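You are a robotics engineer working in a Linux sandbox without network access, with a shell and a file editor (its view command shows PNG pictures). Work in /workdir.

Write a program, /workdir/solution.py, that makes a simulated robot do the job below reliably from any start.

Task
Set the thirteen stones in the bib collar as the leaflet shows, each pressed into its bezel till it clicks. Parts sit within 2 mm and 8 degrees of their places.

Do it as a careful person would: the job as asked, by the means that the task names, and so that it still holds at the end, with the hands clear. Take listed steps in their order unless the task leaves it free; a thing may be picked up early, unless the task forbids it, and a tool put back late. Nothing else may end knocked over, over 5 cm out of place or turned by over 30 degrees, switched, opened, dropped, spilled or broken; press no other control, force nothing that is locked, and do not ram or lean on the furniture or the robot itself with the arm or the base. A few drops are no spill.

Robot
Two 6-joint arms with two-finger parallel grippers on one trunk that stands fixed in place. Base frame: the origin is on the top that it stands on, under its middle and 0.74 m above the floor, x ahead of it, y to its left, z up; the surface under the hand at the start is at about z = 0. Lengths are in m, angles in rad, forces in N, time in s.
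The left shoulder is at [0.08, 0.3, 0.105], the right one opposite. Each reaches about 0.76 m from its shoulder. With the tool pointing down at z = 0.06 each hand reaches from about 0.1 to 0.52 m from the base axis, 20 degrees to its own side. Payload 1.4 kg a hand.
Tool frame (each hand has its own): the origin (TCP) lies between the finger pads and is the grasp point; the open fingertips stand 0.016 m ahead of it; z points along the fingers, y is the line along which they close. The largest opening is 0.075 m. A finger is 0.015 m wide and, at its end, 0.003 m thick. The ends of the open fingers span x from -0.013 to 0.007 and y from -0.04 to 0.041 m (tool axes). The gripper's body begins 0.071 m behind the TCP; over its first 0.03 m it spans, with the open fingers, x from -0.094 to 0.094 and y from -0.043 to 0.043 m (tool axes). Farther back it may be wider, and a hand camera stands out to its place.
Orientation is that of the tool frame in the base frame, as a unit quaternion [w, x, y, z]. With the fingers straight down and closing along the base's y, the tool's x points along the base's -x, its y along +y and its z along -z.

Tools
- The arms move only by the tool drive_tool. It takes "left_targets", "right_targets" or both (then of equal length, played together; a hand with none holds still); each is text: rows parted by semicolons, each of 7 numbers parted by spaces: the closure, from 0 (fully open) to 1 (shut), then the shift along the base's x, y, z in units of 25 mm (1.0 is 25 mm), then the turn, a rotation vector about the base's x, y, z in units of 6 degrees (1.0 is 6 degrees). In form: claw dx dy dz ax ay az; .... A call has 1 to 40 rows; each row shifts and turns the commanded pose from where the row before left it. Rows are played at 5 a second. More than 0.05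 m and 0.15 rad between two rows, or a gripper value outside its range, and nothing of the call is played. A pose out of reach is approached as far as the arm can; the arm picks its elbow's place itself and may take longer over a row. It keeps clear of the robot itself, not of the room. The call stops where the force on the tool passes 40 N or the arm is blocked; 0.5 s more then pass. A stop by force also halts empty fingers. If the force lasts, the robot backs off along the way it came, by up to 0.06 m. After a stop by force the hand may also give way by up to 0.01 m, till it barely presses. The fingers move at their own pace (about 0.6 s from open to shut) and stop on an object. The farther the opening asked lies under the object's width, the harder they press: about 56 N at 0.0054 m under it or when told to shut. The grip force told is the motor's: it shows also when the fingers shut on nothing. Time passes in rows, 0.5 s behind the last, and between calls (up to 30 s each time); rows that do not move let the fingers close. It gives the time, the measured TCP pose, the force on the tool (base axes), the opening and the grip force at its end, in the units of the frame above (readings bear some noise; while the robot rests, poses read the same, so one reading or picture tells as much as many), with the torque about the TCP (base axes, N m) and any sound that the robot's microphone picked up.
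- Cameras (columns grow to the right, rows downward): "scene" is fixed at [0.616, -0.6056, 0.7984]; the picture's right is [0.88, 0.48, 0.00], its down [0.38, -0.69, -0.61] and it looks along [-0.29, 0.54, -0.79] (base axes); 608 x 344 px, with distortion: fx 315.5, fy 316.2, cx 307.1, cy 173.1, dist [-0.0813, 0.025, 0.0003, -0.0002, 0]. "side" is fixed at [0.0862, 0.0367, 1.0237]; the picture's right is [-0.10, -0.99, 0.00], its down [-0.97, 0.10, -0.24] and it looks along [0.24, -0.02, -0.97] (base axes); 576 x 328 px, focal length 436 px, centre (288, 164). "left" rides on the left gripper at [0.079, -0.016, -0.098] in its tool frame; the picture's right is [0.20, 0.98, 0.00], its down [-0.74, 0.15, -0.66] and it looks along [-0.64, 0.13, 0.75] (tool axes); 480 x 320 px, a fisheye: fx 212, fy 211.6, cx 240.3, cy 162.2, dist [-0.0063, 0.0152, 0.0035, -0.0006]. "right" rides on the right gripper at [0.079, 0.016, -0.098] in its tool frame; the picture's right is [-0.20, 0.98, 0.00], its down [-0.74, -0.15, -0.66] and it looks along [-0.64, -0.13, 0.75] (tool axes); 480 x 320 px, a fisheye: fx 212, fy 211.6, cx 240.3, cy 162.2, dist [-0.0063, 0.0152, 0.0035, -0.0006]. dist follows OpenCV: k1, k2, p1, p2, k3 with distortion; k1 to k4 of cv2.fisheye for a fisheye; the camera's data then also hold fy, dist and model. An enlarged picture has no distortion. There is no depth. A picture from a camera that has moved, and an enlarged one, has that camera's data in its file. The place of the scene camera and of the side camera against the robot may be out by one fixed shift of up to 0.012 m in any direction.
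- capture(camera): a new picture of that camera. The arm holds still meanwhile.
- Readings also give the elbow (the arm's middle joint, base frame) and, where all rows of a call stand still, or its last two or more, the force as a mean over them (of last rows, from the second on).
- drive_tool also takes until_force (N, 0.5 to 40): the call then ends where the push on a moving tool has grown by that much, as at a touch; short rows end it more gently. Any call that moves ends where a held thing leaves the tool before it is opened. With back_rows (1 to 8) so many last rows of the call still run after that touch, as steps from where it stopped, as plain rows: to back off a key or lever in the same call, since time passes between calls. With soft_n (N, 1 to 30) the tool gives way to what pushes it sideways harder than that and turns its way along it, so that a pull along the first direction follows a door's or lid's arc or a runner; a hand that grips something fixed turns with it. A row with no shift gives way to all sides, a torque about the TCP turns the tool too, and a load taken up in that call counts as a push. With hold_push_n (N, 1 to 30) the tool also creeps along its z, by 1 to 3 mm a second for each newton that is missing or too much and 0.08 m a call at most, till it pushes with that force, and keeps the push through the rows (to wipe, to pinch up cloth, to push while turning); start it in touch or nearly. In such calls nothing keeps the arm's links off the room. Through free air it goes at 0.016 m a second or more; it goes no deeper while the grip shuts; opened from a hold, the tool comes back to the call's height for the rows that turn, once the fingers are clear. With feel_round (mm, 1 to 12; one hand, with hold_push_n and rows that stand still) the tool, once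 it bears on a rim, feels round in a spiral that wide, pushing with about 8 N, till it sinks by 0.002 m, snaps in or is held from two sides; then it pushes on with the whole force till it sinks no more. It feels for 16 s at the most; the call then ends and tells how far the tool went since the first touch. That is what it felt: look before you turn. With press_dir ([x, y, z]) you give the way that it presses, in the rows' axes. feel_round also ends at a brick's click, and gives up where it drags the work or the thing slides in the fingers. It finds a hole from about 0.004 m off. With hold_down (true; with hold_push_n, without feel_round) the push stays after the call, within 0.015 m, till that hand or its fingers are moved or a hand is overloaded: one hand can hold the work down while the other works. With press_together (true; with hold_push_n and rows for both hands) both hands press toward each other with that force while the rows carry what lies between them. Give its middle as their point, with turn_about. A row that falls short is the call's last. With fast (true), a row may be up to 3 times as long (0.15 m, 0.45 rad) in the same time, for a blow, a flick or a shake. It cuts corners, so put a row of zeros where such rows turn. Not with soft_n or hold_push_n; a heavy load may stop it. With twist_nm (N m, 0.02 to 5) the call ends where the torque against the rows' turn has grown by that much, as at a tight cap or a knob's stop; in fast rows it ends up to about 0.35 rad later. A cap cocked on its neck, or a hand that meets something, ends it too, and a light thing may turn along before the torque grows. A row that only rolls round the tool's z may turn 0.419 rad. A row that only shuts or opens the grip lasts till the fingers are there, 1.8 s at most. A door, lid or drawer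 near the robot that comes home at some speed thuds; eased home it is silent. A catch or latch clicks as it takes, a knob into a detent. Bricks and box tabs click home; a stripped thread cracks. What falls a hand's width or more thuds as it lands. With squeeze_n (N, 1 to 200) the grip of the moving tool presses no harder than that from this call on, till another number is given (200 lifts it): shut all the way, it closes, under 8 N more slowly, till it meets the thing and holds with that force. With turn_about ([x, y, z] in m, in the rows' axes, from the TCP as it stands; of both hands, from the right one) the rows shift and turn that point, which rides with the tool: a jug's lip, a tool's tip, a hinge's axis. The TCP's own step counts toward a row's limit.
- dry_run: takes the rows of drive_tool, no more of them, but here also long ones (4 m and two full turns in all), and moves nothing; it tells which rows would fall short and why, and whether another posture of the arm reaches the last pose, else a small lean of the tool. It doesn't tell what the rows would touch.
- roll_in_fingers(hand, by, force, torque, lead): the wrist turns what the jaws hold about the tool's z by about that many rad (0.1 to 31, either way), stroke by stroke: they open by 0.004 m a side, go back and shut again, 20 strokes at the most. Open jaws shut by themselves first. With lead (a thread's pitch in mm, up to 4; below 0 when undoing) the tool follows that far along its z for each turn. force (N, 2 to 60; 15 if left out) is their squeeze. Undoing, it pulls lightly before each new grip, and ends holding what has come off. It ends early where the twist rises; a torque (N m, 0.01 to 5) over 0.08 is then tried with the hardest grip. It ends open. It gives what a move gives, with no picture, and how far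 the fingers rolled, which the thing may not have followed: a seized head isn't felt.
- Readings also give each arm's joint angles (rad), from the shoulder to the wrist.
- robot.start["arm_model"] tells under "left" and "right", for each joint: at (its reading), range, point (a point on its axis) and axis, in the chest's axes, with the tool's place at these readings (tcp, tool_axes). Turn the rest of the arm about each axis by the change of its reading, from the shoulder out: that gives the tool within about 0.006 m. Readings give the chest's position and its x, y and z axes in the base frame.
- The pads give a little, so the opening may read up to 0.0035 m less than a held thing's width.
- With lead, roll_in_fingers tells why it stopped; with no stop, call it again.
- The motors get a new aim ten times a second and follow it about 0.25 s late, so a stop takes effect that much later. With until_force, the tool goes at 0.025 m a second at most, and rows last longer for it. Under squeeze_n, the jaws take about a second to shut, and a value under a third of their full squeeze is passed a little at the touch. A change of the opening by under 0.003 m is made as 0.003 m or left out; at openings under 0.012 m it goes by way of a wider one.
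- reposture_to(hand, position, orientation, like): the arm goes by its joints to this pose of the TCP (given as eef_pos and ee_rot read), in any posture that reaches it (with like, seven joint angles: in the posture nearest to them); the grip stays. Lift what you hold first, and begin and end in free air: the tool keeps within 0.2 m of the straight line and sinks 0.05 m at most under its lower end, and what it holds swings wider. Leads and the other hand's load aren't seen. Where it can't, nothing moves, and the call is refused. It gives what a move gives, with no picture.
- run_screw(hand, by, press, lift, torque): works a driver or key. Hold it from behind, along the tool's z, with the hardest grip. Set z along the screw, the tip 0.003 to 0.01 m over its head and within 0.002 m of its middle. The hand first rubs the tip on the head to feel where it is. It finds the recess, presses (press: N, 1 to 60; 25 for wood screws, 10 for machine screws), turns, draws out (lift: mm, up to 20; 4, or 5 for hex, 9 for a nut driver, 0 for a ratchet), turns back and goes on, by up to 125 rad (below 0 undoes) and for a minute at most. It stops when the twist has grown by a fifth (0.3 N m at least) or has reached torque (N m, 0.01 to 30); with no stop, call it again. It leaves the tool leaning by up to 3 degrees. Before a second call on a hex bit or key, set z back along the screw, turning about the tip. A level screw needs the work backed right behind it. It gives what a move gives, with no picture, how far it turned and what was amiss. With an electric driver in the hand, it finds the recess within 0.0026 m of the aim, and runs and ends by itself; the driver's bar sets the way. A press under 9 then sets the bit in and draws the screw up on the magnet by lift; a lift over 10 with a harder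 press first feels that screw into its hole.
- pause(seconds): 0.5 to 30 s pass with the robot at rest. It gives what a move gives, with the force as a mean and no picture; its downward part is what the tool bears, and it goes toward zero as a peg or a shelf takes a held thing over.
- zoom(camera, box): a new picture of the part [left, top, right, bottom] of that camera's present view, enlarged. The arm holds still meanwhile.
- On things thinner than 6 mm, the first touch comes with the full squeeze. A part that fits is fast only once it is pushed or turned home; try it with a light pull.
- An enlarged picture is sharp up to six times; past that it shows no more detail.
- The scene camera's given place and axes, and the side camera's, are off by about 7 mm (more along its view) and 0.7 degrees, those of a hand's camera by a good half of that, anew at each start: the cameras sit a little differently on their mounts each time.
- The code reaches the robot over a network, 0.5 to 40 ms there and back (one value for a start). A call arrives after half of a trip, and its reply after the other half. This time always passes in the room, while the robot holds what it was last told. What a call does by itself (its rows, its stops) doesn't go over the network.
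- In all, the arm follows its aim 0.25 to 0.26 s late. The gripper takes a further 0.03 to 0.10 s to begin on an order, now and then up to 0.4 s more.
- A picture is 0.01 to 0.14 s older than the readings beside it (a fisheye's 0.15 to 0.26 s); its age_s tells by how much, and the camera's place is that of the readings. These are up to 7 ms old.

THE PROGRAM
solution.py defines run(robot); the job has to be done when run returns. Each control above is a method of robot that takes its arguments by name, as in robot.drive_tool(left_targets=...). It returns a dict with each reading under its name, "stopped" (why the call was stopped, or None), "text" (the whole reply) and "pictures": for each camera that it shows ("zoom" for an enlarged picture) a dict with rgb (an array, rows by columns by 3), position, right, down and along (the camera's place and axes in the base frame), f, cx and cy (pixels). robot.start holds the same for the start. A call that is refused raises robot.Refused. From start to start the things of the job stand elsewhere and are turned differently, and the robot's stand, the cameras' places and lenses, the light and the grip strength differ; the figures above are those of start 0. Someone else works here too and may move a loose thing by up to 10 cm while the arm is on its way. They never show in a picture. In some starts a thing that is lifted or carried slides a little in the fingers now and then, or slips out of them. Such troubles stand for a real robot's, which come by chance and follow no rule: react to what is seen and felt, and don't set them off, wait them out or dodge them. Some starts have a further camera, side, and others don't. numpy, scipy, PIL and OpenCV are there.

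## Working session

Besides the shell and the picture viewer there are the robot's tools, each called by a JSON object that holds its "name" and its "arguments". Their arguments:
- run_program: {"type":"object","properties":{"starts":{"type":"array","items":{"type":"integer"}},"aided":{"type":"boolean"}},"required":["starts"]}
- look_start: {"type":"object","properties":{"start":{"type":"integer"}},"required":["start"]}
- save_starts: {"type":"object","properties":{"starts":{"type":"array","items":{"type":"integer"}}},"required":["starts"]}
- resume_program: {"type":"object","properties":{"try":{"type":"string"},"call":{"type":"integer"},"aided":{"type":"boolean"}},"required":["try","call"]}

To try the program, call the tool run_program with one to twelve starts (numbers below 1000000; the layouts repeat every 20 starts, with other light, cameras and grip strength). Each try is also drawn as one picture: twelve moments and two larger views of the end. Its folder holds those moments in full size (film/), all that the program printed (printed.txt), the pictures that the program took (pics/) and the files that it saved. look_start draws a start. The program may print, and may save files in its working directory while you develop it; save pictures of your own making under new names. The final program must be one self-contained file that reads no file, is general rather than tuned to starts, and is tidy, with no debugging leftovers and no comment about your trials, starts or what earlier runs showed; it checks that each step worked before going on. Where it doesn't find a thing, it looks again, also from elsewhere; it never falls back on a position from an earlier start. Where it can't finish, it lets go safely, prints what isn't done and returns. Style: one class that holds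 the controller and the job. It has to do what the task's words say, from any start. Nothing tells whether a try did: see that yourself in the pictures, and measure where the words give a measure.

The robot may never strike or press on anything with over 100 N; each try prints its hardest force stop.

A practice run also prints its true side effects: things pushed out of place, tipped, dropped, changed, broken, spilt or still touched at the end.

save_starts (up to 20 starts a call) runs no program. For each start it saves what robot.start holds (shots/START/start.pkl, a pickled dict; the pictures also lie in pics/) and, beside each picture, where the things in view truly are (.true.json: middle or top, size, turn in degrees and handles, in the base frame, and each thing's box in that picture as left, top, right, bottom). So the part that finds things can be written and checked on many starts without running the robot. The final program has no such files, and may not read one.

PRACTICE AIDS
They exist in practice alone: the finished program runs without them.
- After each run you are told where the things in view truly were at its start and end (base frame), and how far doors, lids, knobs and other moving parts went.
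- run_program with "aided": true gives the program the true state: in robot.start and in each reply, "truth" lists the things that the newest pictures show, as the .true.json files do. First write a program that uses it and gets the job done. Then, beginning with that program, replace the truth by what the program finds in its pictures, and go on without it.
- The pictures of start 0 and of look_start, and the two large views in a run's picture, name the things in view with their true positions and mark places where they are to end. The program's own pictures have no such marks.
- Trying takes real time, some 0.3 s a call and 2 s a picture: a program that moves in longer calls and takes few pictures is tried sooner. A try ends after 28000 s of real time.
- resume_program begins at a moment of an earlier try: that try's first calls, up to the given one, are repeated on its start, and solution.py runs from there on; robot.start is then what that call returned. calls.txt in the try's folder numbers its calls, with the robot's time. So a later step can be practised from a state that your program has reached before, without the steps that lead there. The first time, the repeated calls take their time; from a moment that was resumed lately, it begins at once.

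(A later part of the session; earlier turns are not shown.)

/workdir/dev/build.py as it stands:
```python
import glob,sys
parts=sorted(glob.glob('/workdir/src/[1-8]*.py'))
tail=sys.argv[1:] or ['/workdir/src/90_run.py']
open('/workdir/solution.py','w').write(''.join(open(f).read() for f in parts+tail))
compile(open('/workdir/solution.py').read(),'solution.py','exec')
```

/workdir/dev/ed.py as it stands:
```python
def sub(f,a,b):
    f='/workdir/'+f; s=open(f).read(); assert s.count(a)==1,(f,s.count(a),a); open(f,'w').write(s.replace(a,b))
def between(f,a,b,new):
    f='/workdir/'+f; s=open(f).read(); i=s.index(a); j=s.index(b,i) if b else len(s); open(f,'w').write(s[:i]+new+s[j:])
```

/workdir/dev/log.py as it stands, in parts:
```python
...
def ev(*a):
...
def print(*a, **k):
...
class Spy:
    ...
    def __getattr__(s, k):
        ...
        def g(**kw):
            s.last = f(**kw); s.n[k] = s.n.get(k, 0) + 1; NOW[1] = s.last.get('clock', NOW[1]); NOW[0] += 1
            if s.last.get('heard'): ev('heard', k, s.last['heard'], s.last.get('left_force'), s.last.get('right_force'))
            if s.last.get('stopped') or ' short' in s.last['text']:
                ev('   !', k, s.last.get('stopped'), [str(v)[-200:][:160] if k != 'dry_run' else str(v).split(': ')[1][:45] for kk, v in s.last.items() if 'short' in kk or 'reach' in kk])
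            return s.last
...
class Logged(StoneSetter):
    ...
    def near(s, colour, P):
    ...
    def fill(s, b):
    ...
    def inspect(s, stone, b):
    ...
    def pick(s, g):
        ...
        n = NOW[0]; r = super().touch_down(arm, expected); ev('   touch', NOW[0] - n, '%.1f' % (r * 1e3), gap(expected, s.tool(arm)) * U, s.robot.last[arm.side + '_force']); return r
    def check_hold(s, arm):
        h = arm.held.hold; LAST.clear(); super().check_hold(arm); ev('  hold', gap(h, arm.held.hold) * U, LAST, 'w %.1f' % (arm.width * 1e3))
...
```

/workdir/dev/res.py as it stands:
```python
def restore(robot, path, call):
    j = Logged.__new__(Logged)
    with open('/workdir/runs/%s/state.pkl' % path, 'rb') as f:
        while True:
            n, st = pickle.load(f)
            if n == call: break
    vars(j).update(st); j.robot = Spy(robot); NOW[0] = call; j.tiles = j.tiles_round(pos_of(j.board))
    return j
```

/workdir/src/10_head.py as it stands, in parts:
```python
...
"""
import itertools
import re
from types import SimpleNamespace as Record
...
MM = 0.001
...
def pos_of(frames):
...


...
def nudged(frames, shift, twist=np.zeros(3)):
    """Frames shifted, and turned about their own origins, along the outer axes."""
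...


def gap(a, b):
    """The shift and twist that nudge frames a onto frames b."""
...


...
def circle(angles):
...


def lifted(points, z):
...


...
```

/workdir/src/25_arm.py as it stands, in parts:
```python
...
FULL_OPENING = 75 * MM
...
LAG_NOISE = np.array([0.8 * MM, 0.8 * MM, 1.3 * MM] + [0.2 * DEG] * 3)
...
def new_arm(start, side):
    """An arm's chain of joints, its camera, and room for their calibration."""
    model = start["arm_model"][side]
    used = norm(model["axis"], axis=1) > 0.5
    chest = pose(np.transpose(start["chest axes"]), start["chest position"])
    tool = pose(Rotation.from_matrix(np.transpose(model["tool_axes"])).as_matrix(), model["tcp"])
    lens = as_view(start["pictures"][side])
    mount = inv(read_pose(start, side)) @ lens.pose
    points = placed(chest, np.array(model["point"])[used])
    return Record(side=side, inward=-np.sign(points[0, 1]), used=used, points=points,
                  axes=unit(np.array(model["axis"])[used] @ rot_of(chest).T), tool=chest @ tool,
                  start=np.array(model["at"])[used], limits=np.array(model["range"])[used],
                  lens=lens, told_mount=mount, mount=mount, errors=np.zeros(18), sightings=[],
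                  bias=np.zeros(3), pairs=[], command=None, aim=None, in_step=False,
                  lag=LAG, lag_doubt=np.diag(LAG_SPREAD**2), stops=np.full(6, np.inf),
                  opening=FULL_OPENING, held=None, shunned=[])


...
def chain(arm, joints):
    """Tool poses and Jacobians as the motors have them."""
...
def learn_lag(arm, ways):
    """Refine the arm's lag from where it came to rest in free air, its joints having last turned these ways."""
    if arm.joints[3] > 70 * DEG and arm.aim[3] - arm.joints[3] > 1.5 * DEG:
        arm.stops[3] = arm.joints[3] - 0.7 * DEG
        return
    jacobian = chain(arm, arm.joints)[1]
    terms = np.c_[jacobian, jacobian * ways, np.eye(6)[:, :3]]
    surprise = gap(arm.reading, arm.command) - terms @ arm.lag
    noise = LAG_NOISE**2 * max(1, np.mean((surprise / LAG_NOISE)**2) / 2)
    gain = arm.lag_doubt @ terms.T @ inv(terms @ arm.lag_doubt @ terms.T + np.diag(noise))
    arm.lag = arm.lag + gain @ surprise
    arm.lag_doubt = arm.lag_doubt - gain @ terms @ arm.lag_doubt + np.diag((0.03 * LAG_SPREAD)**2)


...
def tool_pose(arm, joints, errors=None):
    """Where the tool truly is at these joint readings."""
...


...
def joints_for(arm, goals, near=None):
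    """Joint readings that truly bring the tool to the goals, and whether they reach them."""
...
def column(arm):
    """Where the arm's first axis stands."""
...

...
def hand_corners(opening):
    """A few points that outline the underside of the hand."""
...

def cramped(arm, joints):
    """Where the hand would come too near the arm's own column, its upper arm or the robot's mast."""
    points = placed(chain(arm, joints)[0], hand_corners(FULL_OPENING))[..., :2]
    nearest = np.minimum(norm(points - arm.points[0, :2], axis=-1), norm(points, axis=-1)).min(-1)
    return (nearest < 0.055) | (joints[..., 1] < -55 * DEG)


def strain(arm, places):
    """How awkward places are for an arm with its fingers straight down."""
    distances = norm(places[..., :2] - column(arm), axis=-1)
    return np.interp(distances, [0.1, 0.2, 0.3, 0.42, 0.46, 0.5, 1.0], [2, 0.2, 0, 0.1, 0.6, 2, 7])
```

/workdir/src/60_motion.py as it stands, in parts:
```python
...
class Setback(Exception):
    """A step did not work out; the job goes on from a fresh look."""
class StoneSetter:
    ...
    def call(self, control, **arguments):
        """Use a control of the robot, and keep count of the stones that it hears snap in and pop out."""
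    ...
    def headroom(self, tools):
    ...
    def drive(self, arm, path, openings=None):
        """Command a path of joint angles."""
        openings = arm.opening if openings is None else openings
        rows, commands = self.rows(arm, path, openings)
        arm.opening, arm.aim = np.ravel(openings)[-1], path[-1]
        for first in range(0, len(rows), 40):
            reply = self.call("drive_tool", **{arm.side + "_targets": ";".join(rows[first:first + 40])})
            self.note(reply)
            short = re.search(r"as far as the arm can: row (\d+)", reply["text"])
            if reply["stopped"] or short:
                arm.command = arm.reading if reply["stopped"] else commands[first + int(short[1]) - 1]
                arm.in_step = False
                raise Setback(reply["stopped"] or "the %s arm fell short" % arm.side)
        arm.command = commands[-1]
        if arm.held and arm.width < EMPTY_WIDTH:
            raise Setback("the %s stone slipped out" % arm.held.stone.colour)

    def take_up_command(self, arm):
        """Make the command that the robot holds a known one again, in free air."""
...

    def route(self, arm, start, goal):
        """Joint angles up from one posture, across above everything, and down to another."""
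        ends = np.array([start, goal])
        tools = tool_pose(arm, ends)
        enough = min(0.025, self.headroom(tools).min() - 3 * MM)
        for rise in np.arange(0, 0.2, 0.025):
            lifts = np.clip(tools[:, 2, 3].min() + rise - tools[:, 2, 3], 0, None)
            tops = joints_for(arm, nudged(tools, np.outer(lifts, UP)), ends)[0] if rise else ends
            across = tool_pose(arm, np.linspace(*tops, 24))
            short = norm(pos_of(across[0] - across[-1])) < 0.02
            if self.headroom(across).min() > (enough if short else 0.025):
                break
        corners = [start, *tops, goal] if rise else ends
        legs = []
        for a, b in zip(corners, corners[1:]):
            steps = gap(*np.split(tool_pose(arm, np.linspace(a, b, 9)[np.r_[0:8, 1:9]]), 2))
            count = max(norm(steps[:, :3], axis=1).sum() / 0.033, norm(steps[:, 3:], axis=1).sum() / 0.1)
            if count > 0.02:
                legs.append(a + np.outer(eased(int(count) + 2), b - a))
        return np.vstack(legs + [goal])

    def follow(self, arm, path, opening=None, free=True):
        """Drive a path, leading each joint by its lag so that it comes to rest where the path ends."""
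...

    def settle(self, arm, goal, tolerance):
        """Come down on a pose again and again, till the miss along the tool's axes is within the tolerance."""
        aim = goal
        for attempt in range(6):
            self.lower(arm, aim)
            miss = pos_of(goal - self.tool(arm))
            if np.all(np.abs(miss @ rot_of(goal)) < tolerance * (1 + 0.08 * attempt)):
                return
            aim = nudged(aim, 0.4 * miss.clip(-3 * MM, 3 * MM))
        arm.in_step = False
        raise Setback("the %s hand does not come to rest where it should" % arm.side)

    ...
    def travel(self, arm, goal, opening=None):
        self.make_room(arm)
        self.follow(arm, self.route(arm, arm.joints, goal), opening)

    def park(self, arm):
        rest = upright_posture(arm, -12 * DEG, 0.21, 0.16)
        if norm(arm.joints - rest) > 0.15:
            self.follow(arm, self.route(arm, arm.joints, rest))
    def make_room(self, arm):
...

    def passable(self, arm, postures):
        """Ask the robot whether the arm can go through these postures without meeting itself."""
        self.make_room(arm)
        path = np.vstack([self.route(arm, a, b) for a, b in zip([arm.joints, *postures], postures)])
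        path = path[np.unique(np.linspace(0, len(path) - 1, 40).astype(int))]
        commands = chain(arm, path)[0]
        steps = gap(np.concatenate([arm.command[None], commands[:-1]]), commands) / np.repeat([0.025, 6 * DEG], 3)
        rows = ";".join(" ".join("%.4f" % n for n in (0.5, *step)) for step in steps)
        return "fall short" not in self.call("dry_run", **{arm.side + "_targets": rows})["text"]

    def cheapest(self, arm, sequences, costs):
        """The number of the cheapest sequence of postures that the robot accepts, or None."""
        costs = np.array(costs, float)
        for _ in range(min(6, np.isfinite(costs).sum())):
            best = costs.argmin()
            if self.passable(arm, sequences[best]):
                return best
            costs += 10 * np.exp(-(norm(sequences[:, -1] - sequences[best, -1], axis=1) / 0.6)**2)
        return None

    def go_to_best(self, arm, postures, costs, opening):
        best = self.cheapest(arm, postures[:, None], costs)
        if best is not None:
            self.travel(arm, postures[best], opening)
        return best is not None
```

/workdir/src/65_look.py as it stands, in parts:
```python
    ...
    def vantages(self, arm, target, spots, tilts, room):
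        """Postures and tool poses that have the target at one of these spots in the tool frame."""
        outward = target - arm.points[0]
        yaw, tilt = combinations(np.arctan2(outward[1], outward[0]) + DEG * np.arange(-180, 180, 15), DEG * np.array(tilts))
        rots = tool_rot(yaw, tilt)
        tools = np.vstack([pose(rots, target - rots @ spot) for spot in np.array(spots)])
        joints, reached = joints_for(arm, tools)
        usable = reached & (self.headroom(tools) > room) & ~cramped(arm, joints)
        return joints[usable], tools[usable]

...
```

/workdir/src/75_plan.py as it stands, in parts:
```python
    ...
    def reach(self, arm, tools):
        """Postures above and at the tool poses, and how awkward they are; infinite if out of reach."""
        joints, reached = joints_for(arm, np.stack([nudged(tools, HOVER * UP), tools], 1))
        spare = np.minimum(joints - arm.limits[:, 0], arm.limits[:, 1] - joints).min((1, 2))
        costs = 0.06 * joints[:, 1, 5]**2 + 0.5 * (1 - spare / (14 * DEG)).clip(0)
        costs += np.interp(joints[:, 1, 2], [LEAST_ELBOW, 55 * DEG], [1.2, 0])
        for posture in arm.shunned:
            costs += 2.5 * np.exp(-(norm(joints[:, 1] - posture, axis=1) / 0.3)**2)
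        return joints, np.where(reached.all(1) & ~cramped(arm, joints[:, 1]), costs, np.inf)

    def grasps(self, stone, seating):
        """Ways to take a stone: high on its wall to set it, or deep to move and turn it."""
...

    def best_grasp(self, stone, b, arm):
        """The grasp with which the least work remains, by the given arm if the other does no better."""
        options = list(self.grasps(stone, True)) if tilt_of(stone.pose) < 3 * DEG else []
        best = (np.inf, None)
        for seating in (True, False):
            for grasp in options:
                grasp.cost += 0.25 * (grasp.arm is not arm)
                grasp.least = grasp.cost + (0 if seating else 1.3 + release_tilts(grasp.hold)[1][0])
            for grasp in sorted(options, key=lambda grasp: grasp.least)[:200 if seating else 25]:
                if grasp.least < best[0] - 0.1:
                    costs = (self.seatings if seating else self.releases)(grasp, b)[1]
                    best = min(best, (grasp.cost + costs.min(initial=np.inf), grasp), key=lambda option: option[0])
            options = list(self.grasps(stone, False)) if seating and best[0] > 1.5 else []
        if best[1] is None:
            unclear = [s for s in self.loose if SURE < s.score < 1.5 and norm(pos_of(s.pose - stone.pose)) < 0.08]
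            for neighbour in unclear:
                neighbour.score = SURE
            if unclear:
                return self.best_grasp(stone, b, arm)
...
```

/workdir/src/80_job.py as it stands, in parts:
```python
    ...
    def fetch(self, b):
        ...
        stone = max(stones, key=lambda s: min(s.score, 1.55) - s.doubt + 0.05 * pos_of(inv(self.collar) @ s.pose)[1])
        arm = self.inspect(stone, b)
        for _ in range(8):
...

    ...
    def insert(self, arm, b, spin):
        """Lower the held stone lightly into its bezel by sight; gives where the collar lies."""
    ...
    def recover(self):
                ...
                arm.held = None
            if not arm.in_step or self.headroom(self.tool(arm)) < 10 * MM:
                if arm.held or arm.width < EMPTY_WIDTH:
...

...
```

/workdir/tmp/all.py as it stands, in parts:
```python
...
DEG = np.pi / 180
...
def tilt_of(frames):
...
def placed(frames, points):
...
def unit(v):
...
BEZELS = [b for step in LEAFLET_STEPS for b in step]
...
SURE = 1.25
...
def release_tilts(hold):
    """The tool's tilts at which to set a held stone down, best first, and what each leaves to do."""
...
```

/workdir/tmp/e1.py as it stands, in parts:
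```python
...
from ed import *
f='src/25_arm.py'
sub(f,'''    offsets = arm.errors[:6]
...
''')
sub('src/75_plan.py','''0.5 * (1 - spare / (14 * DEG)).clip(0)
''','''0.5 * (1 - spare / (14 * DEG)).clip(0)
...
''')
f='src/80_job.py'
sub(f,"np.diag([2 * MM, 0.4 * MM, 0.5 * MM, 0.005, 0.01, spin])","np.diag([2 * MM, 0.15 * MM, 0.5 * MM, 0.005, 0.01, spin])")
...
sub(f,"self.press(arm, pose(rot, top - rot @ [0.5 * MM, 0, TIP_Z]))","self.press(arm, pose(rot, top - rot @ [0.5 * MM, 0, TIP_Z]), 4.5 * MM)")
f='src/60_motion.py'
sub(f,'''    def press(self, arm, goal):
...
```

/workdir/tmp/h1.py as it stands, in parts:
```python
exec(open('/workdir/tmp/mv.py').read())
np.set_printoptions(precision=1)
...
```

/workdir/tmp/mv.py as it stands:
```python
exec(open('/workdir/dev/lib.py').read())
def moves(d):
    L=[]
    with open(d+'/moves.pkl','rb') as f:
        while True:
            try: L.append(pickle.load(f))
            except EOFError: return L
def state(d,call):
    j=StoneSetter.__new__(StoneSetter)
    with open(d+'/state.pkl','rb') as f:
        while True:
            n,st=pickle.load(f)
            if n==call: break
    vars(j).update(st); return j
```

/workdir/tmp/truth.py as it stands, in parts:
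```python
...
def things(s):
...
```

```bash
cd /workdir; cat > tmp/e.py <<'E'
exec(open('/workdir/dev/ed.py').read())
A='src/25_arm.py'
between(A,"def cramped(arm, joints):","def strain",'''def crowding(arm, joints):
    """How near the hand comes to the arm's own column and the robot's mast, as a cost; infinite if too near."""
    points = placed(chain(arm, joints)[0], hand_corners(FULL_OPENING))[..., :2]
    nearest = np.minimum(norm(points - arm.points[0, :2], axis=-1), norm(points, axis=-1)).min(-1)
    return np.where((nearest < 0.03) | (joints[..., 1] < -55 * DEG), np.inf, np.interp(nearest, [0.03, 0.09], [1, 0]))


''')
sub(A,"opening=FULL_OPENING, held=None, shunned=[])","opening=FULL_OPENING, held=None, shunned=[], way_back=None)")
sub('src/65_look.py',"~cramped(arm, joints)","(crowding(arm, joints) < 0.55)")
P='src/75_plan.py'
sub(P,"np.where(reached.all(1) & ~cramped(arm, joints[:, 1]), costs, np.inf)","np.where(reached.all(1), costs + crowding(arm, joints[:, 1]), np.inf)")
between(P,"    def best_grasp(self, stone, b, arm):",None,'''    def ranked_grasps(self, stone, b, arm):
        """Grasps in the order of the work that remains with them; the given arm goes first among equals."""
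        order = itertools.count()
        queue = [(0.0, next(order), "seating")] * bool(tilt_of(stone.pose) < 3 * DEG) + [(1.5, next(order), "deep")]
        for _ in range(400):
            if not queue:
                return
            _, _, item = heapq.heappop(queue)
            if isinstance(item, str):
                for grasp in self.grasps(stone, item == "seating"):
                    grasp.cost += 0.25 * (grasp.arm is not arm)
                    least = grasp.cost + (0 if grasp.seating else 1.3 + release_tilts(grasp.hold)[1][0])
                    heapq.heappush(queue, (least, next(order), grasp))
''')
E
echo; cut -c1-130 runs/025_start13/events.txt | cut -d' ' -f3- | tail -17; cat > tmp/a1.py <<'E'
exec(open('/workdir/tmp/mv.py').read())
j=state('runs/023_start13',602); R=j.arms[1]
rows=[]
for l in open('runs/025_start13/events.txt'):
    if ' G ' in l:
        q=np.array(l[l.index('[')+1:l.index(']')].split(),float)*DEG
        P=placed(chain(R,q)[0],hand_corners(.03)); d=norm(P[:,:2]-R.points[0,:2],axis=1); k=d.argmin()
        rows.append((round(d[k]*1e3),round(P[k,2]*1e3),l[l.index("',")+2:l.index(')')],'ok' if 'ok' in l else ''))
print(sorted(rows)[::-1][:40])
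E
python3 tmp/a1.py
```

```text
P -80 0.25 ('left', 50, 119) 1.02 [ 85.  46.  76.  12. 107.  16.] (34, ('27', 'robot', '0.004'), '0.004')
P -80 0.25 ('left', 38, 119) 1.06 [ 84.  55.  53.  38. 102.  18.] (34, ('33', 'robot', '0.013'), '0.013')
P -80 0.25 ('left', 44, 59) 1.29 [ 75.  57.  51.  40.  58. -37.] ok
P -80 0.25 ('left', 38, 89) 1.49 [80. 53. 57. 34. 82. -9.] ok
P -80 0.25 ('left', 44, 89) 1.56 [79. 48. 69. 21. 81. -9.] ok
P -80 0.25 ('left', 50, 89) 1.61 [79. 44. 80.  8. 79. -8.] ok
P -80 0.25 ('left', 50, 59) 2.12 [ 73.  52.  62.  28.  54. -35.] ok
P -80 0.25 ('left', 50, 149) 2.21 [ 90.  60.  47.  43. 130.  46.] (34, ('23', 'other', '0.027'), '0.027')
P -80 0.35 ('left', 44, 119) 0.96 [ 84.  50.  66.  24. 105.  17.] (34, ('28', 'robot', '0.003'), '0.003')
P -80 0.35 ('left', 50, 119) 1.02 [ 85.  46.  76.  12. 107.  16.] (34, ('27', 'robot', '0.004'), '0.004')
P -80 0.35 ('left', 38, 119) 1.06 [ 84.  55.  53.  38. 102.  18.] (34, ('33', 'robot', '0.013'), '0.013')
P -80 0.35 ('left', 44, 59) 1.29 [ 75.  57.  51.  40.  58. -37.] ok
P -80 0.35 ('left', 38, 89) 1.49 [80. 53. 57. 34. 82. -9.] ok
P -80 0.35 ('left', 44, 89) 1.56 [79. 48. 69. 21. 81. -9.] ok
P -80 0.35 ('left', 50, 89) 1.61 [79. 44. 80.  8. 79. -8.] ok
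P -80 0.35 ('left', 50, 59) 2.12 [ 73.  52.  62.  28.  54. -35.] ok
P -80 0.35 ('left', 50, 149) 2.21 [ 90.  60.  47.  43. 130.  46.] (34, ('24', 'other', '0.008'), '0.008')
[(59, 163, ' -24, 179', ''), (51, 162, ' -24, -121', ''), (51, 142, ' -24, 119', 'ok'), (50, 137, ' -18, 119', 'ok'), (50, 129, ' -10, -121', ''), (49, 59, ' 30, 179', ''), (48, 138, ' -18, -121', ''), (47, 161, ' -24, -151', ''), (47, 159, ' -18, 179', ''), (46, 86, ' -10, 119', ''), (46, 84, ' -28, -91', 'ok'), (44, 162, ' -24, 149', 'ok'), (43, 90, ' 10, 89', ''), (43, 86, ' -24, -91', 'ok'), (40, 80, ' 10, -91', ''), (39, 84, ' -28, 89', ''), (38, 80, ' 20, 179', ''), (37, 94, ' 20, -91', ''), (37, 85, ' -18, -91', ''), (37, 81, ' 20, -151', ''), (36, 87, ' -10, -91', ''), (36, 84, ' -24, 89', ''), (36, 83, ' 0, 119', ''), (36, 83, ' 0, -91', ''), (36, 83, ' 0, -121', ''), (36, 81, ' 0, 89', ''), (35, 96, ' 20, 89', ''), (35, 86, ' -24, -61', ''), (35, 76, ' 20, 149', ''), (35, 68, ' -18, -61', ''), (34, 87, ' -18, 89', ''), (34, 86, ' -28, -61', ''), (33, 156, ' -18, -151', ''), (33, 100, ' 10, 149', ''), (33, 66, ' 30, -151', ''), (32, 147, ' -10, 179', ''), (31, 156, ' -18, 149', 'ok'), (31, 85, ' -10, 89', ''), (31, 60, ' 38, -151', ''), (31, 57, ' -28, 59', '')]
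```

```bash
cd /workdir; cat > tmp/e.py <<'E'
exec(open('/workdir/dev/ed.py').read())
A='src/25_arm.py'
between(A,"def cramped(arm, joints):","def strain",'''def crowding(arm, joints):
    """How near the hand comes to the arm's own column and the robot's mast, as a cost; infinite if too near."""
    points = placed(chain(arm, joints)[0], hand_corners(FULL_OPENING))[..., :2]
    nearest = np.minimum(norm(points - arm.points[0, :2], axis=-1), norm(points, axis=-1)).min(-1)
    return np.where(joints[..., 1] < -55 * DEG, np.inf, np.interp(nearest, [0.015, 0.09], [1, 0], left=np.inf))


''')
sub(A,"opening=FULL_OPENING, held=None, shunned=[])","opening=FULL_OPENING, held=None, shunned=[], way_back=[])")
sub('src/65_look.py',"~cramped(arm, joints)","(crowding(arm, joints) < 0.45)")
P='src/75_plan.py'
sub(P,"np.where(reached.all(1) & ~cramped(arm, joints[:, 1]), costs, np.inf)","np.where(reached.all(1), costs + crowding(arm, joints[:, 1]), np.inf)")
between(P,"    def best_grasp(self, stone, b, arm):",None,'''    def ranked_grasps(self, stone, b, arm):
        """Grasps, roughly in the order of the work that remains with them; the given arm goes first among equals."""
        options = [*self.grasps(stone, False), *(self.grasps(stone, True) if tilt_of(stone.pose) < 3 * DEG else [])]
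        for grasp in options:
            grasp.cost += 0.25 * (grasp.arm is not arm)
            grasp.least = grasp.cost + (0 if grasp.seating else 1.3 + release_tilts(grasp.hold)[1][0])
        weighed, content = [], 0.1
        for number, grasp in enumerate(sorted(options, key=lambda grasp: grasp.least)):
            while weighed and weighed[0][0] < grasp.least + content:
                yield heapq.heappop(weighed)[2]
            onward = (self.seatings if grasp.seating else self.releases)(grasp, b)[1].min(initial=np.inf)
            if onward < np.inf:
                heapq.heappush(weighed, (grasp.cost + onward, number, grasp))
                content += 0.02 * (not grasp.seating)
        yield from (grasp for _, _, grasp in sorted(weighed))

    def best_grasp(self, stone, b, arm):
        """The best grasp that keeps the robot well clear of itself, or failing that just clear."""
        tight = None
        for grasp in itertools.islice(self.ranked_grasps(stone, b, arm), 200):
            if self.passable(grasp.arm, grasp.postures):
                return grasp
            if tight is None and self.passable(grasp.arm, grasp.postures, 3 * MM):
                tight = grasp
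        if tight is None:
            for neighbour in self.loose:
                if SURE < neighbour.score < 1.5 and norm(pos_of(neighbour.pose - stone.pose)) < 0.08:
                    neighbour.score = SURE
            stone.doubt += 0.4
            raise Setback("no hand can take the %s stone" % stone.colour)
        return tight
''')
sub('src/10_head.py',"import itertools\n","import heapq\nimport itertools\n")
M='src/60_motion.py'
between(M,"    def passable(self","    def cheapest",'''    def passable(self, arm, postures, margin=10 * MM):
        """Ask the robot whether the arm can go through these postures and end a margin clear of the robot itself."""
        self.make_room(arm)
        path = np.vstack([self.route(arm, a, b) for a, b in zip([arm.joints, *postures], postures)])
        commands = chain(arm, path[np.unique(np.linspace(0, len(path) - 1, 34).astype(int))])[0]
        around = nudged(commands[-1], margin * lifted(circle(np.arange(6) * 60 * DEG), -0.3))
        commands = np.concatenate([arm.command[None], commands, around])
        steps = gap(commands[:-1], commands[1:]) / np.repeat([0.025, 6 * DEG], 3)
        rows = ";".join(" ".join("%.4f" % n for n in (0.5, *step)) for step in steps)
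        text = self.call("dry_run", **{arm.side + "_targets": rows})["text"]
        return "would meet" not in text and all(int(row) > len(steps) - 6 for row in re.findall(r"row (\\d+): ", text))

''')
sub(M,"""                arm.in_step = False
                raise Setback(reply["stopped"] or""","""                done = norm(path - arm.joints, axis=1).argmin()
                arm.in_step, arm.way_back = False, [*path[:done][::-1], start][:5]
                raise Setback(reply["stopped"] or""")
sub(M,"""        arm.opening, arm.aim = np.ravel(openings)[-1], path[-1]
""","""        start, arm.opening, arm.aim = arm.joints, np.ravel(openings)[-1], path[-1]
""")
J='src/80_job.py'
between(J,"        arm = self.inspect(stone, b)","    def check_hold",'''        grasp = self.best_grasp(stone, b, self.inspect(stone, b))
        self.pick(grasp)
        return grasp.arm

''')
sub(J,"""            if not arm.in_step or self.headroom""","""            way_back, arm.way_back = arm.way_back, []
            if way_back:
                self.drive(arm, np.array(way_back))
            if not arm.in_step or self.headroom""")
E
python3 tmp/e.py
cat > dev/d5.py <<'E'
def run(robot):
    j = restore(robot, '023_start13', 602); b = BEZELS[12]
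    for a in j.arms: a.way_back = []
    ev(robot.dry_run(right_targets="0.5 0 0 1 0 0 0; 0.5 -12 -7 0 0 0 0; 0.5 12 7 0 0 0 0; 0.5 30 0 0 0 0 0; 0.5 -30 0 0 0 0 0")["text"])
    j.fill(b)
E
python3 dev/build.py dev/log.py dev/res.py dev/d5.py
```

```text
(no output)
```

{"name": "resume_program", "arguments": {"try": "023_start13", "call": 602, "aided": true}}

```text
start 13: the program ran to its end; ended at 1169 s after 1538 calls; force stops 0; side effects: none; picture: runs/026_start13/film.png
truly, at the start (base frame, m): teal round stone middle [0.419, -0.246, 0.018], turned 86.0 degrees; teal round stone middle [0.431, 0.104, 0.018], turned 100.0 degrees; teal round stone middle [0.49, -0.298, 0.018], turned -179.0 degrees; teal round stone middle [0.28, 0.231, 0.006], turned 59.0 degrees; red round stone middle [0.359, -0.474, 0.006], turned 44.0 degrees; red round stone middle [0.364, -0.321, 0.018], turned 43.0 degrees; yellow round stone middle [0.482, 0.008, 0.018], turned 88.0 degrees; purple hexagon stone middle [0.149, -0.296, 0.006], turned -121.0 degrees; green drop stone middle [0.312, 0.081, 0.018], turned 61.0 degrees; white oval stone middle [0.445, 0.161, 0.018], turned 44.0 degrees; white oval stone middle [0.197, 0.067, 0.006], turned -19.0 degrees; blue square stone middle [0.344, -0.432, 0.018], turned -81.0 degrees; blue square stone middle [0.193, -0.177, 0.006], turned 151.0 degrees; beige project board middle [0.365, -0.12, 0.009], turned -90.0 degrees; bib collar middle [0.378, -0.12, 0.015], turned -90.0 degrees; leaflet middle [0.636, -0.069, 0.133], turned -91.0 degrees
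truly, at the end (base frame, m): teal round stone middle [0.35, -0.09, 0.021], turned 111.0 degrees; teal round stone middle [0.393, -0.046, 0.021], turned -79.0 degrees; teal round stone middle [0.35, -0.152, 0.021], turned 118.0 degrees; teal round stone middle [0.393, -0.196, 0.021], turned -34.0 degrees; red round stone middle [0.367, -0.178, 0.021], turned 129.0 degrees; red round stone middle [0.367, -0.064, 0.021], turned 50.0 degrees; yellow round stone middle [0.344, -0.121, 0.021], turned 98.0 degrees; purple hexagon stone middle [0.314, -0.121, 0.021], turned -89.0 degrees; green drop stone middle [0.28, -0.121, 0.021], turned -91.0 degrees; white oval stone middle [0.315, -0.087, 0.021], turned 93.0 degrees; white oval stone middle [0.315, -0.155, 0.021], turned -90.0 degrees; blue square stone middle [0.333, -0.184, 0.021], turned -90.0 degrees; blue square stone middle [0.333, -0.058, 0.021], turned 0.0 degrees; bib collar middle [0.378, -0.121, 0.015], turned -90.0 degrees; beige project board middle [0.365, -0.12, 0.009], turned -90.0 degrees; leaflet middle [0.636, -0.069, 0.133], turned -91.0 degrees
752 trying again: the right arm fell short
1020 trying again: the right arm fell short
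1288 trying again: the right arm fell short
```

```bash
cd /workdir; head -3 runs/026_start13/events.txt | cut -c1-700; grep -c dry_run runs/026_start13/events.txt; grep -v dry_run runs/026_start13/events.txt | cut -c1-130 | sed -n '2,50p'
```

```text
602 0 right hand would fall short: row 2, 3, 4, 5 (row 2: the arm would meet the robot's body; short by 0.143 m and 0.0 rad; another posture of the arm reaches the last pose)
602 0 ===== 12 purple
608 953    ! dry_run None ["the arm would meet the robot's body; short by"]
1418
602 0 ===== 12 purple
610 953  inspect [ 143.2 -304.8    6. ] tilt 0 worth [0.89] err [-5.8 -8.8  0. ] yaw -0 truetilt 0
751 953  pick right deep tilt -24 w 19.4 level True cost 0.76 [-33.  -4. 144.  64.  80.  26.]
752 962    ! drive_tool None ["row 10 (row 10: the arm would meet the robot's body; short by 0.001 m and 0.052 rad)"]
752 962   picked w 29.1 sup [] off [0. 0. 0.]
752 962 PRINT trying again: the right arm fell short
764 971  inspect [ 143.5 -305.4    6. ] tilt 0 worth [0.89] err [-5.5 -9.4  0. ] yaw -0 truetilt 0
1019 971  pick right deep tilt -24 w 19.4 level True cost 1.27 [-33.  -4. 143.  64.  80.  25.]
1020 989    ! drive_tool None ["row 11 (row 11: the arm would meet the robot's body; short by 0.001 m and 0.052 rad)"]
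1020 989   picked w 29.7 sup [] off [0. 0. 0.]
1020 989 PRINT trying again: the right arm fell short
1032 998  inspect [ 143.4 -305.4    6. ] tilt 0 worth [0.89] err [-5.6 -9.4  0. ] yaw -0 truetilt 0
1287 998  pick right deep tilt -24 w 19.4 level True cost 1.27 [-33.  -4. 143.  64.  80.  25.]
1288 1018    ! drive_tool None ["row 11 (row 11: the arm would meet the robot's body; short by 0.001 m and 0.052 rad)"]
1288 1018   picked w 29.7 sup [] off [0. 0. 0.]
1288 1018 PRINT trying again: the right arm fell short
1300 1027  inspect [ 143.3 -305.3    6. ] tilt 0 worth [0.89] err [-5.7 -9.3  0. ] yaw -0 truetilt 0
1555 1027  pick right deep tilt -24 w 19.4 level True cost 1.27 [-33.  -4. 143.  64.  80.  25.]
1556 1046    ! drive_tool None ["row 11 (row 11: the arm would meet the robot's body; short by 0.001 m and 0.052 rad)"]
1556 1046   picked w 29.1 sup [] off [0. 0. 0.]
1556 1046 PRINT trying again: the right arm fell short
1568 1055  inspect [ 143.4 -305.1    6. ] tilt 0 worth [0.89] err [-5.6 -9.1  0. ] yaw -0 truetilt 0
1823 1055  pick right deep tilt -24 w 19.4 level True cost 1.27 [-33.  -4. 143.  64.  80.  25.]
1824 1074    ! drive_tool None ["row 11 (row 11: the arm would meet the robot's body; short by 0.001 m and 0.052 rad)"]
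1824 1074   picked w 29.7 sup [] off [0. 0. 0.]
1824 1074 PRINT trying again: the right arm fell short
1836 1083  inspect [ 143.5 -305.5    6. ] tilt 0 worth [0.89] err [-5.5 -9.5  0. ] yaw -0 truetilt 0
2091 1083  pick right deep tilt -24 w 19.4 level True cost 1.27 [-33.  -4. 143.  64.  80.  25.]
2094 1105    touch 1 1.7 [-1.1 -0.9  1.  -0.5  0.2  3.2] [-0.2, -0.5, 6.5]
2098 1112    settle 3 [ 0.5 -0.8 -0.2  0.4 -0.2 -3.4]
2100 1115   picked w 18.3 sup [0.78, 0.82] off [-0.9  0.  -0.2]
2102 1119  put right [256.2 -62.8  32.7] tool -24 stone 0
2104 1122    touch 1 1.5 [ 0.2  0.9  0.8  0.  -0.7  3.3] [0.2, -0.8, 2.7]
2113 1132  inspect [252.5 -58.4  18. ] tilt 0 worth [0.83] err [-1.5 -9.4  0. ] yaw -0 truetilt 0
2114 1132  pick right seating tilt 0 w 19.4 level True cost 0.00 [49. 23. 98. 60. 89. 16.]
2117 1139    touch 1 2.0 [-0.   2.4  1.3 -1.  -1.   2.9] [0.3, 0.2, 4.1]
2122 1148    settle 4 [ 0.5 -1.3 -1.3  1.   1.  -2.9]
2124 1152   picked w 18.0 sup [0.9, 0.67] off [0.4 0.  1.4]
2127 1154   hold [-2.  -0.  -0.3 -0.  -0.2  0. ] [0.78] w 18.0
2128 1154   collar [0.88] [ 1.  -0.4 -0.2 -0.1  0.3 -0.2] miss [ 1.7  2.4 27.3] err [0.3 0.4 0.3] yaw 0 truetilt 1
2130 1157   collar [0.77] [-0.  -0.8 -0.  -0.1  0.2 -0.1] miss [0.5 2.9 2.6] err [ 1.1 -0.1 -0.4] yaw 0 truetilt 1
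2131 1157   hold [ 0.1  0.1 -0.2 -0.  -0.3  0. ] [0.7] w 18.0
2133 1160   collar [0.79] [ 0.1 -0.1  0.2 -0.   0.2 -0.1] miss [0.3 0.5 1. ] err [-0.1 -0.5 -0. ] yaw -0 truetilt 1
2138 1167 heard drive_tool snap [0.3, 0.5, -1.2] [1.1, 0.4, 21.9]
2138 1167    pressed at [ 1.9  2.9 -1.2] [1.1, 0.4, 21.9]
2139 1169   press True 4
```

```bash
cd /workdir; cat > tmp/a1.py <<'E'
exec(open('/workdir/tmp/mv.py').read())
for d in ['runs/023_start%d'%s for s in (1,2,3,4,6,13)]+['runs/026_start13']:
    M=[m for m in moves(d) if m['free']]; S=[]
    for m in M:
        ways=np.zeros(6)
        for step in np.diff(np.vstack([m['q0'],m['path']]),axis=0): ways=np.clip(ways+step/(.12*DEG),-1,1)
        s=m['obs']-np.c_[m['J'],m['J']*ways,np.eye(6)[:,:3]]@m['lag']; S.append((norm(s[:3])*1e3,np.degrees(norm(s[3:])),m['call'],m['h']=='left'))
    S=np.array(S); print(d,len(S),np.percentile(S[:,0],[50,90,99,100]).round(1),np.percentile(S[:,1],[50,90,99,100]).round(2),[(int(c),int(h),round(a),round(b,1)) for a,b,c,h in S.tolist() if a>5 or b>1.0][:14])
    print('   ',[ (m['lag'][12:]*1e3).round(1) for m in ([m for m in M if m['h']==h][-1] for h in set(m['h'] for m in M))])
E
python3 tmp/a1.py
```

```text
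runs/023_start1 459 [1.2 2.  3.3 8.1] [0.25 0.41 0.62 0.92] [(733, 1, 8, 0.9)]
    [array([ 1.2,  3.3, -0.4]), array([-2.4,  0.7,  0.3])]
runs/023_start2 221 [1.5 2.8 4.5 7. ] [0.27 0.47 0.85 0.96] [(70, 0, 6, 1.0), (241, 1, 7, 0.7)]
    [array([-0.6,  0.6,  0.3]), array([ 1.7, -1.7, -1. ])]
runs/023_start3 323 [1.1 1.9 3.  3.8] [0.24 0.41 0.62 0.87] []
    [array([ 1. , -4.4,  2.1]), array([-1. , -0.8, -0.7])]
runs/023_start4 305 [ 3.1 11.1 22.8 40.9] [0.6  2.61 3.67 6.5 ] [(36, 1, 9, 1.7), (277, 0, 6, 0.6), (293, 0, 8, 0.6), (311, 0, 41, 6.5), (314, 0, 25, 5.5), (319, 0, 5, 0.1), (338, 0, 9, 1.5), (341, 0, 17, 2.0), (345, 0, 23, 3.0), (348, 0, 19, 2.4), (351, 0, 22, 2.7), (355, 0, 7, 1.0), (356, 0, 7, 1.2), (357, 0, 9, 1.2)]
    [array([ 4.5, -1.5,  4.4]), array([-0.1,  2.6, -0.8])]
runs/023_start6 209 [1.5 3.1 6.4 7.5] [0.26 0.52 0.77 0.94] [(178, 1, 6, 0.6), (225, 0, 5, 0.3), (231, 0, 5, 0.6), (293, 1, 6, 0.9), (496, 1, 8, 0.8)]
    [array([-0. ,  2.4,  2. ]), array([ 1.4,  1.2, -0.1])]
runs/023_start13 314 [ 1.1  2.1  8.2 10.1] [0.24 0.47 0.86 1.28] [(375, 0, 6, 0.4), (376, 0, 7, 0.3), (377, 0, 8, 0.6), (378, 0, 9, 0.5), (379, 0, 10, 1.0), (632, 1, 10, 1.3), (636, 1, 8, 0.4)]
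    [array([0.8, 0.1, 2. ]), array([ 0. , -0.2,  0.2])]
runs/026_start13 35 [3.2 4.6 5.1 5.2] [2.89 3.36 3.6  3.69] [(755, 0, 1, 3.2), (1023, 0, 5, 3.3), (1291, 0, 4, 2.6), (1559, 0, 4, 3.0), (1827, 0, 3, 2.9), (2092, 0, 3, 3.7), (2096, 0, 3, 3.4), (2097, 0, 3, 3.2), (2098, 0, 2, 3.4), (2100, 0, 4, 3.0), (2102, 0, 4, 3.4), (2106, 0, 3, 2.6), (2108, 0, 4, 2.8), (2112, 0, 4, 3.1)]
    [array([-0.3,  0.2,  1.1])]
```

```bash
cd /workdir; cat > tmp/e.py <<'E'
exec(open('/workdir/dev/ed.py').read())
A='src/25_arm.py'
sub(A,'''    """Refine the arm's lag from where it came to rest in free air, its joints having last turned these ways."""
''','''    """Refine the arm's lag from where it came to rest in free air, its joints having last turned these ways.

    A rest far from the expected one shows that the robot holds another command than it is thought to."""
''')
sub(A,'''    noise = LAG_NOISE**2 *''','''    arm.in_step = norm(surprise[:3]) < 9 * MM and norm(surprise[3:]) < 1.5 * DEG
    noise = LAG_NOISE**2 *''')
M='src/60_motion.py'
between(M,"    def route(self","        legs = []",'''    def route(self, arm, start, goal):
        """Joint angles up and out from one posture, across clear of everything, and down to another."""
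        ends = tops = np.array([start, goal])
        tools = tool_pose(arm, ends)
        enough = min(0.025, self.headroom(tools).min() - 3 * MM)
        outward = pos_of(tools)[:, :2] - column(arm)
        height, radius = tools[:, 2, 3].min(), norm(outward, axis=1).min()
        for _ in range(8):
            between = np.linspace(*tops, 24)
            across = tool_pose(arm, between)
            short = norm(pos_of(across[0] - across[-1])) < 0.02
            tight = radius < 0.22 and norm(start - goal) > 0.3 and crowding(arm, between).max() > 0.2
            if self.headroom(across).min() > (enough if short else 0.025) and not tight:
                break
            height, radius = height + 0.025, radius + 0.035 * tight
            spreads = unit(outward) * (radius - norm(outward, axis=1, keepdims=True)).clip(0)
            tops = joints_for(arm, nudged(tools, np.c_[spreads, (height - tools[:, 2, 3]).clip(0)]), ends)[0]
        corners = [start, *tops, goal]
''')
sub(M,'''        self.follow(arm, self.route(arm, arm.joints, goal), opening)
''','''        self.follow(arm, self.route(arm, arm.joints, goal), opening)
        if not arm.in_step:
            self.take_up_command(arm)
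            self.follow(arm, self.route(arm, arm.joints, goal))
''')
E
python3 tmp/e.py; python3 dev/build.py dev/log.py dev/res.py dev/d5.py
```

```text
(no output)
```

{"name": "resume_program", "arguments": {"try": "023_start13", "call": 602, "aided": true}}

```text
start 13: the program ran to its end; ended at 1167 s after 947 calls; force stops 0; side effects: none; picture: runs/027_start13/film.png
truly, at the start (base frame, m): teal round stone middle [0.419, -0.246, 0.018], turned 86.0 degrees; teal round stone middle [0.431, 0.104, 0.018], turned 100.0 degrees; teal round stone middle [0.49, -0.298, 0.018], turned -179.0 degrees; teal round stone middle [0.28, 0.231, 0.006], turned 59.0 degrees; red round stone middle [0.359, -0.474, 0.006], turned 44.0 degrees; red round stone middle [0.364, -0.321, 0.018], turned 43.0 degrees; yellow round stone middle [0.482, 0.008, 0.018], turned 88.0 degrees; purple hexagon stone middle [0.149, -0.296, 0.006], turned -121.0 degrees; green drop stone middle [0.312, 0.081, 0.018], turned 61.0 degrees; white oval stone middle [0.445, 0.161, 0.018], turned 44.0 degrees; white oval stone middle [0.197, 0.067, 0.006], turned -19.0 degrees; blue square stone middle [0.344, -0.432, 0.018], turned -81.0 degrees; blue square stone middle [0.193, -0.177, 0.006], turned 151.0 degrees; beige project board middle [0.365, -0.12, 0.009], turned -90.0 degrees; bib collar middle [0.378, -0.12, 0.015], turned -90.0 degrees; leaflet middle [0.636, -0.069, 0.133], turned -91.0 degrees
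truly, at the end (base frame, m): teal round stone middle [0.349, -0.09, 0.021], turned 111.0 degrees; teal round stone middle [0.392, -0.046, 0.021], turned -79.0 degrees; teal round stone middle [0.349, -0.151, 0.021], turned 118.0 degrees; teal round stone middle [0.392, -0.196, 0.021], turned -34.0 degrees; red round stone middle [0.366, -0.178, 0.021], turned 129.0 degrees; red round stone middle [0.366, -0.064, 0.021], turned 50.0 degrees; yellow round stone middle [0.343, -0.121, 0.021], turned 98.0 degrees; purple hexagon stone middle [0.313, -0.121, 0.021], turned -150.0 degrees; green drop stone middle [0.279, -0.12, 0.021], turned -91.0 degrees; white oval stone middle [0.314, -0.087, 0.021], turned 93.0 degrees; white oval stone middle [0.314, -0.154, 0.021], turned -90.0 degrees; blue square stone middle [0.331, -0.184, 0.021], turned -90.0 degrees; blue square stone middle [0.332, -0.057, 0.021], turned 0.0 degrees; bib collar middle [0.377, -0.121, 0.015], turned -90.0 degrees; beige project board middle [0.365, -0.12, 0.009], turned -90.0 degrees; leaflet middle [0.636, -0.069, 0.133], turned -91.0 degrees
866 trying again: the right arm fell short
940 trying again: the purple stone is not where it was
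1092 trying again: the right arm fell short
```

```bash
cd /workdir; grep -c dry_run runs/027_start13/events.txt; grep -v dry_run runs/027_start13/events.txt | cut -c1-130 | sed -n '2,30p'
```

```text
844
602 0 ===== 12 purple
610 952  inspect [ 143.2 -305.     6. ] tilt 0 worth [0.89] err [-5.8 -9.   0. ] yaw -0 truetilt 0
865 952  pick right deep tilt -24 w 19.4 level True cost 1.27 [-33.  -4. 143.  64.  80.  25.]
866 974    ! drive_tool None ["row 19 (row 19: the arm would meet the robot's body; short by 0.006 m and 0.0 rad)"]
866 974   picked w 29.1 sup [] off [0. 0. 0.]
866 974 PRINT trying again: the right arm fell short
890 993  inspect [ 141.2 -315.2    6. ] tilt 0 worth [0.61, 0.61] err [ -7.8 -19.2   0. ] yaw 18 truetilt 0
938 1001  pick right seating tilt -6 w 19.4 level True cost 2.03 [-20. -22. 148.  62.  88.  22.]
940 1006   picked w 29.1 sup [0.34] off [0. 0. 0.]
940 1006 PRINT trying again: the purple stone is not where it was
955 1017  inspect [ 142.4 -310.6    6. ] tilt 0 worth [0.74] err [ -6.6 -14.6   0. ] yaw 2 truetilt 0
1089 1026  pick right deep tilt -18 w 19.4 level True cost 1.02 [-31. -10. 145.  63.  82.  26.]
1092 1037    ! drive_tool None ["row 2 (row 2: the arm would meet the robot's body; short by 0.003 m and 0.017 rad)"]
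1092 1037   picked w 29.1 sup [0.85] off [0. 0. 0.]
1092 1037 PRINT trying again: the right arm fell short
1099 1049    ! drive_tool stopped in row 37 (right hand): the arm was blocked (arm near the robot's body); the commanded pose is n
1099 1049  inspect [ 143.9 -303.5    6. ] tilt 0 worth [] err [-5.1 -7.5  0. ] yaw -0 truetilt 0
1099 1049 PRINT trying again: stopped in row 37 (right hand): the arm was blocked (arm near the robot's body); the commanded pose 
1114 1065  inspect [ 143.9 -303.5    6. ] tilt 0 worth [] err [-5.1 -7.5  0. ] yaw -0 truetilt 0
1114 1065 PRINT trying again: the purple stone is not where it was
1127 1077  inspect [ 143.2 -305.3    6. ] tilt 0 worth [0.89] err [-5.8 -9.3  0. ] yaw -1 truetilt 0
1507 1097  pick right deep tilt -24 w 22.4 level True cost 1.79 [-16.   1. 139.  65.  84.  13.]
1510 1114    touch 1 1.8 [-1.3  0.5  1.1  0.   0.7  0.1] [0.5, -2.4, 8.6]
1513 1119    settle 2 [ 0.3 -0.2 -0.5  0.1 -0.2 -0.3]
1515 1122   picked w 20.7 sup [0.78, 0.84] off [-0.6  0.   0.3]
1517 1126  put right [ 342.4 -274.1   32.9] tool -24 stone 0
1519 1128    touch 1 1.8 [-0.2 -0.6  1.1 -0.2  0.1  0.1] [0.6, -0.9, 5.2]
1528 1138  inspect [ 341.9 -270.9   18. ] tilt 0 worth [0.88] err [-2.1 -8.9  0. ] yaw 1 truetilt 0
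1529 1138  pick right seating tilt 0 w 19.4 level True cost 0.01 [ 11.  18. 106.  58.  90. -20.]
```

```bash
cd /workdir; cat > tmp/a1.py <<'E'
import sys,numpy as np; sys.path.insert(0,'tmp'); from truth import things
for s in range(20):
    out=set()
    for t in things(s):
        if 'stone' in t['name']:
            c=np.array(t['centre']); d=min(np.hypot(c[0]-.06,c[1]-y) for y in (.3,-.3)); m=np.hypot(c[0],c[1])
            if d<.17 or m<.17 or d>.5: out.add((t['name'].split()[0],tuple(c.round(3).tolist()),round(float(d),3),t['tilt']))
    print(s,out)
E
python3 tmp/a1.py
```

```text
0 {('blue', (0.197, -0.214, 0.006), 0.162, 0)}
1 set()
2 {('white', (0.18, 0.19, 0.018), 0.163, 0)}
3 set()
4 {('teal', (0.129, 0.023, 0.018), 0.285, 0), ('red', (0.658, -0.195, 0.018), 0.607, 0), ('red', (0.59, -0.163, 0.018), 0.547, 0), ('white', (0.129, 0.085, 0.018), 0.226, 0), ('blue', (0.596, -0.284, 0.018), 0.536, 0)}
5 {('white', (0.184, 0.185, 0.006), 0.169, 0)}
6 {('purple', (0.191, -0.192, 0.006), 0.17, 180)}
7 {('blue', (0.121, -0.056, 0.006), 0.252, 0)}
8 set()
9 set()
10 {('purple', (0.098, -0.072, 0.006), 0.231, 0)}
11 {('purple', (0.207, -0.223, 0.011), 0.166, 54)}
12 {('white', (0.199, 0.205, 0.006), 0.168, 0)}
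13 {('yellow', (0.482, 0.008, 0.018), 0.513, 0), ('purple', (0.149, -0.296, 0.006), 0.089, 0)}
14 {('purple', (0.213, -0.26, 0.018), 0.158, 0), ('teal', (0.226, 0.284, 0.008), 0.167, 90)}
15 {('blue', (0.199, -0.23, 0.006), 0.156, 0)}
16 {('purple', (0.189, -0.297, 0.006), 0.129, 180), ('teal', (0.474, 0.001, 0.018), 0.511, 0)}
17 {('purple', (0.201, -0.257, 0.006), 0.147, 0)}
18 {('purple', (0.197, -0.332, 0.006), 0.141, 0)}
19 {('purple', (0.217, -0.316, 0.018), 0.158, 0), ('teal', (0.19, 0.226, 0.018), 0.15, 0)}
```

```bash
cd /workdir; cat > tmp/e.py <<'E'
exec(open('/workdir/dev/ed.py').read())
M='src/60_motion.py'
between(M,"    def passable(self","    def cheapest",'''    def passable(self, arm, postures, margin=10 * MM):
        """Ask the robot whether the arm can go through these postures, each a margin clear of the robot itself."""
        self.make_room(arm)
        path = np.vstack([self.route(arm, a, b) for a, b in zip([arm.joints, *postures], postures)])
        path = path[np.unique(np.linspace(0, len(path) - 1, 28).astype(int))]
        way, stays = (nudged(chain(arm, joints + arm.lag[:6])[0], arm.lag[12:]) for joints in (path, postures))
        around = nudged(stays[:, None], margin * lifted(circle(np.arange(6) * 60 * DEG), 0))
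        commands = np.concatenate([arm.command[None], way, *around])
        steps = gap(commands[:-1], commands[1:]) / np.repeat([0.025, 6 * DEG], 3)
        rows = ";".join(" ".join("%.4f" % n for n in (0.5, *step)) for step in steps)
        text = self.call("dry_run", **{arm.side + "_targets": rows})["text"]
        return "would meet" not in text and all(int(row) > len(way) for row in re.findall(r"row (\\d+): ", text))

''')
sub(M,"self.cheapest(arm, postures[:, None], costs)","self.cheapest(arm, postures[:, None], costs + crowding(arm, postures))")
P='src/75_plan.py'
between(P,"    def best_grasp(self, stone, b, arm):","            for neighbour in",'''    def best_grasp(self, stone, b, arm):
        """The best grasp that keeps the robot well clear of itself, or failing that the clearest."""
        margins, found, tried = [2 * MM, 4 * MM, 6 * MM, 8 * MM], None, []
        for grasp in itertools.islice(self.ranked_grasps(stone, b, arm), 250):
            if any(norm(grasp.postures[1] - posture) < 0.03 for posture in tried):
                continue
            tried.append(grasp.postures[1])
            if self.passable(grasp.arm, grasp.postures):
                return grasp
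            while margins and self.passable(grasp.arm, grasp.postures, margins[0]):
                found, margins = grasp, margins[1:]
        if found is None:
''')
sub(P,"        return tight\n","        return found\n")
sub('dev/log.py',"""    def settle(s""","""    def passable(s, arm, postures, margin=10 * MM):
        r = super().passable(arm, postures, margin)
        if r and margin < 9 * MM: ev('   margin', margin, arm.side, np.degrees(postures[-1]).round())
        return r
    def settle(s""")
sub('dev/log.py',"if s.last.get('stopped') or ' short' in s.last['text']:","if k != 'dry_run' and (s.last.get('stopped') or ' short' in s.last['text']):")
E
python3 tmp/e.py; python3 dev/build.py dev/log.py dev/res.py dev/d5.py
```

```text
(no output)
```

{"name": "resume_program", "arguments": {"try": "023_start13", "call": 602}}

```text
start 13: the program ran to its end; ended at 1026 s after 240 calls; force stops 0; side effects: none; picture: runs/028_start13/film.png
truly, at the start (base frame, m): teal round stone middle [0.419, -0.246, 0.018], turned 86.0 degrees; teal round stone middle [0.431, 0.104, 0.018], turned 100.0 degrees; teal round stone middle [0.49, -0.298, 0.018], turned -179.0 degrees; teal round stone middle [0.28, 0.231, 0.006], turned 59.0 degrees; red round stone middle [0.359, -0.474, 0.006], turned 44.0 degrees; red round stone middle [0.364, -0.321, 0.018], turned 43.0 degrees; yellow round stone middle [0.482, 0.008, 0.018], turned 88.0 degrees; purple hexagon stone middle [0.149, -0.296, 0.006], turned -121.0 degrees; green drop stone middle [0.312, 0.081, 0.018], turned 61.0 degrees; white oval stone middle [0.445, 0.161, 0.018], turned 44.0 degrees; white oval stone middle [0.197, 0.067, 0.006], turned -19.0 degrees; blue square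 stone middle [0.344, -0.432, 0.018], turned -81.0 degrees; blue square stone middle [0.193, -0.177, 0.006], turned 151.0 degrees; beige project board middle [0.365, -0.12, 0.009], turned -90.0 degrees; bib collar middle [0.378, -0.12, 0.015], turned -90.0 degrees; leaflet middle [0.636, -0.069, 0.133], turned -91.0 degrees
truly, at the end (base frame, m): teal round stone middle [0.35, -0.09, 0.021], turned 111.0 degrees; teal round stone middle [0.393, -0.046, 0.021], turned -79.0 degrees; teal round stone middle [0.35, -0.151, 0.021], turned 118.0 degrees; teal round stone middle [0.393, -0.196, 0.021], turned -34.0 degrees; red round stone middle [0.367, -0.178, 0.021], turned 129.0 degrees; red round stone middle [0.367, -0.064, 0.021], turned 50.0 degrees; yellow round stone middle [0.344, -0.121, 0.021], turned 98.0 degrees; purple hexagon stone middle [0.314, -0.121, 0.021], turned -149.0 degrees; green drop stone middle [0.28, -0.121, 0.021], turned -91.0 degrees; white oval stone middle [0.315, -0.087, 0.021], turned 93.0 degrees; white oval stone middle [0.315, -0.155, 0.021], turned -90.0 degrees; blue square stone middle [0.333, -0.184, 0.021], turned -90.0 degrees; blue square stone middle [0.333, -0.058, 0.021], turned 0.0 degrees; bib collar middle [0.378, -0.121, 0.015], turned -90.0 degrees; beige project board middle [0.365, -0.12, 0.009], turned -90.0 degrees; leaflet middle [0.636, -0.069, 0.133], turned -91.0 degrees
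```

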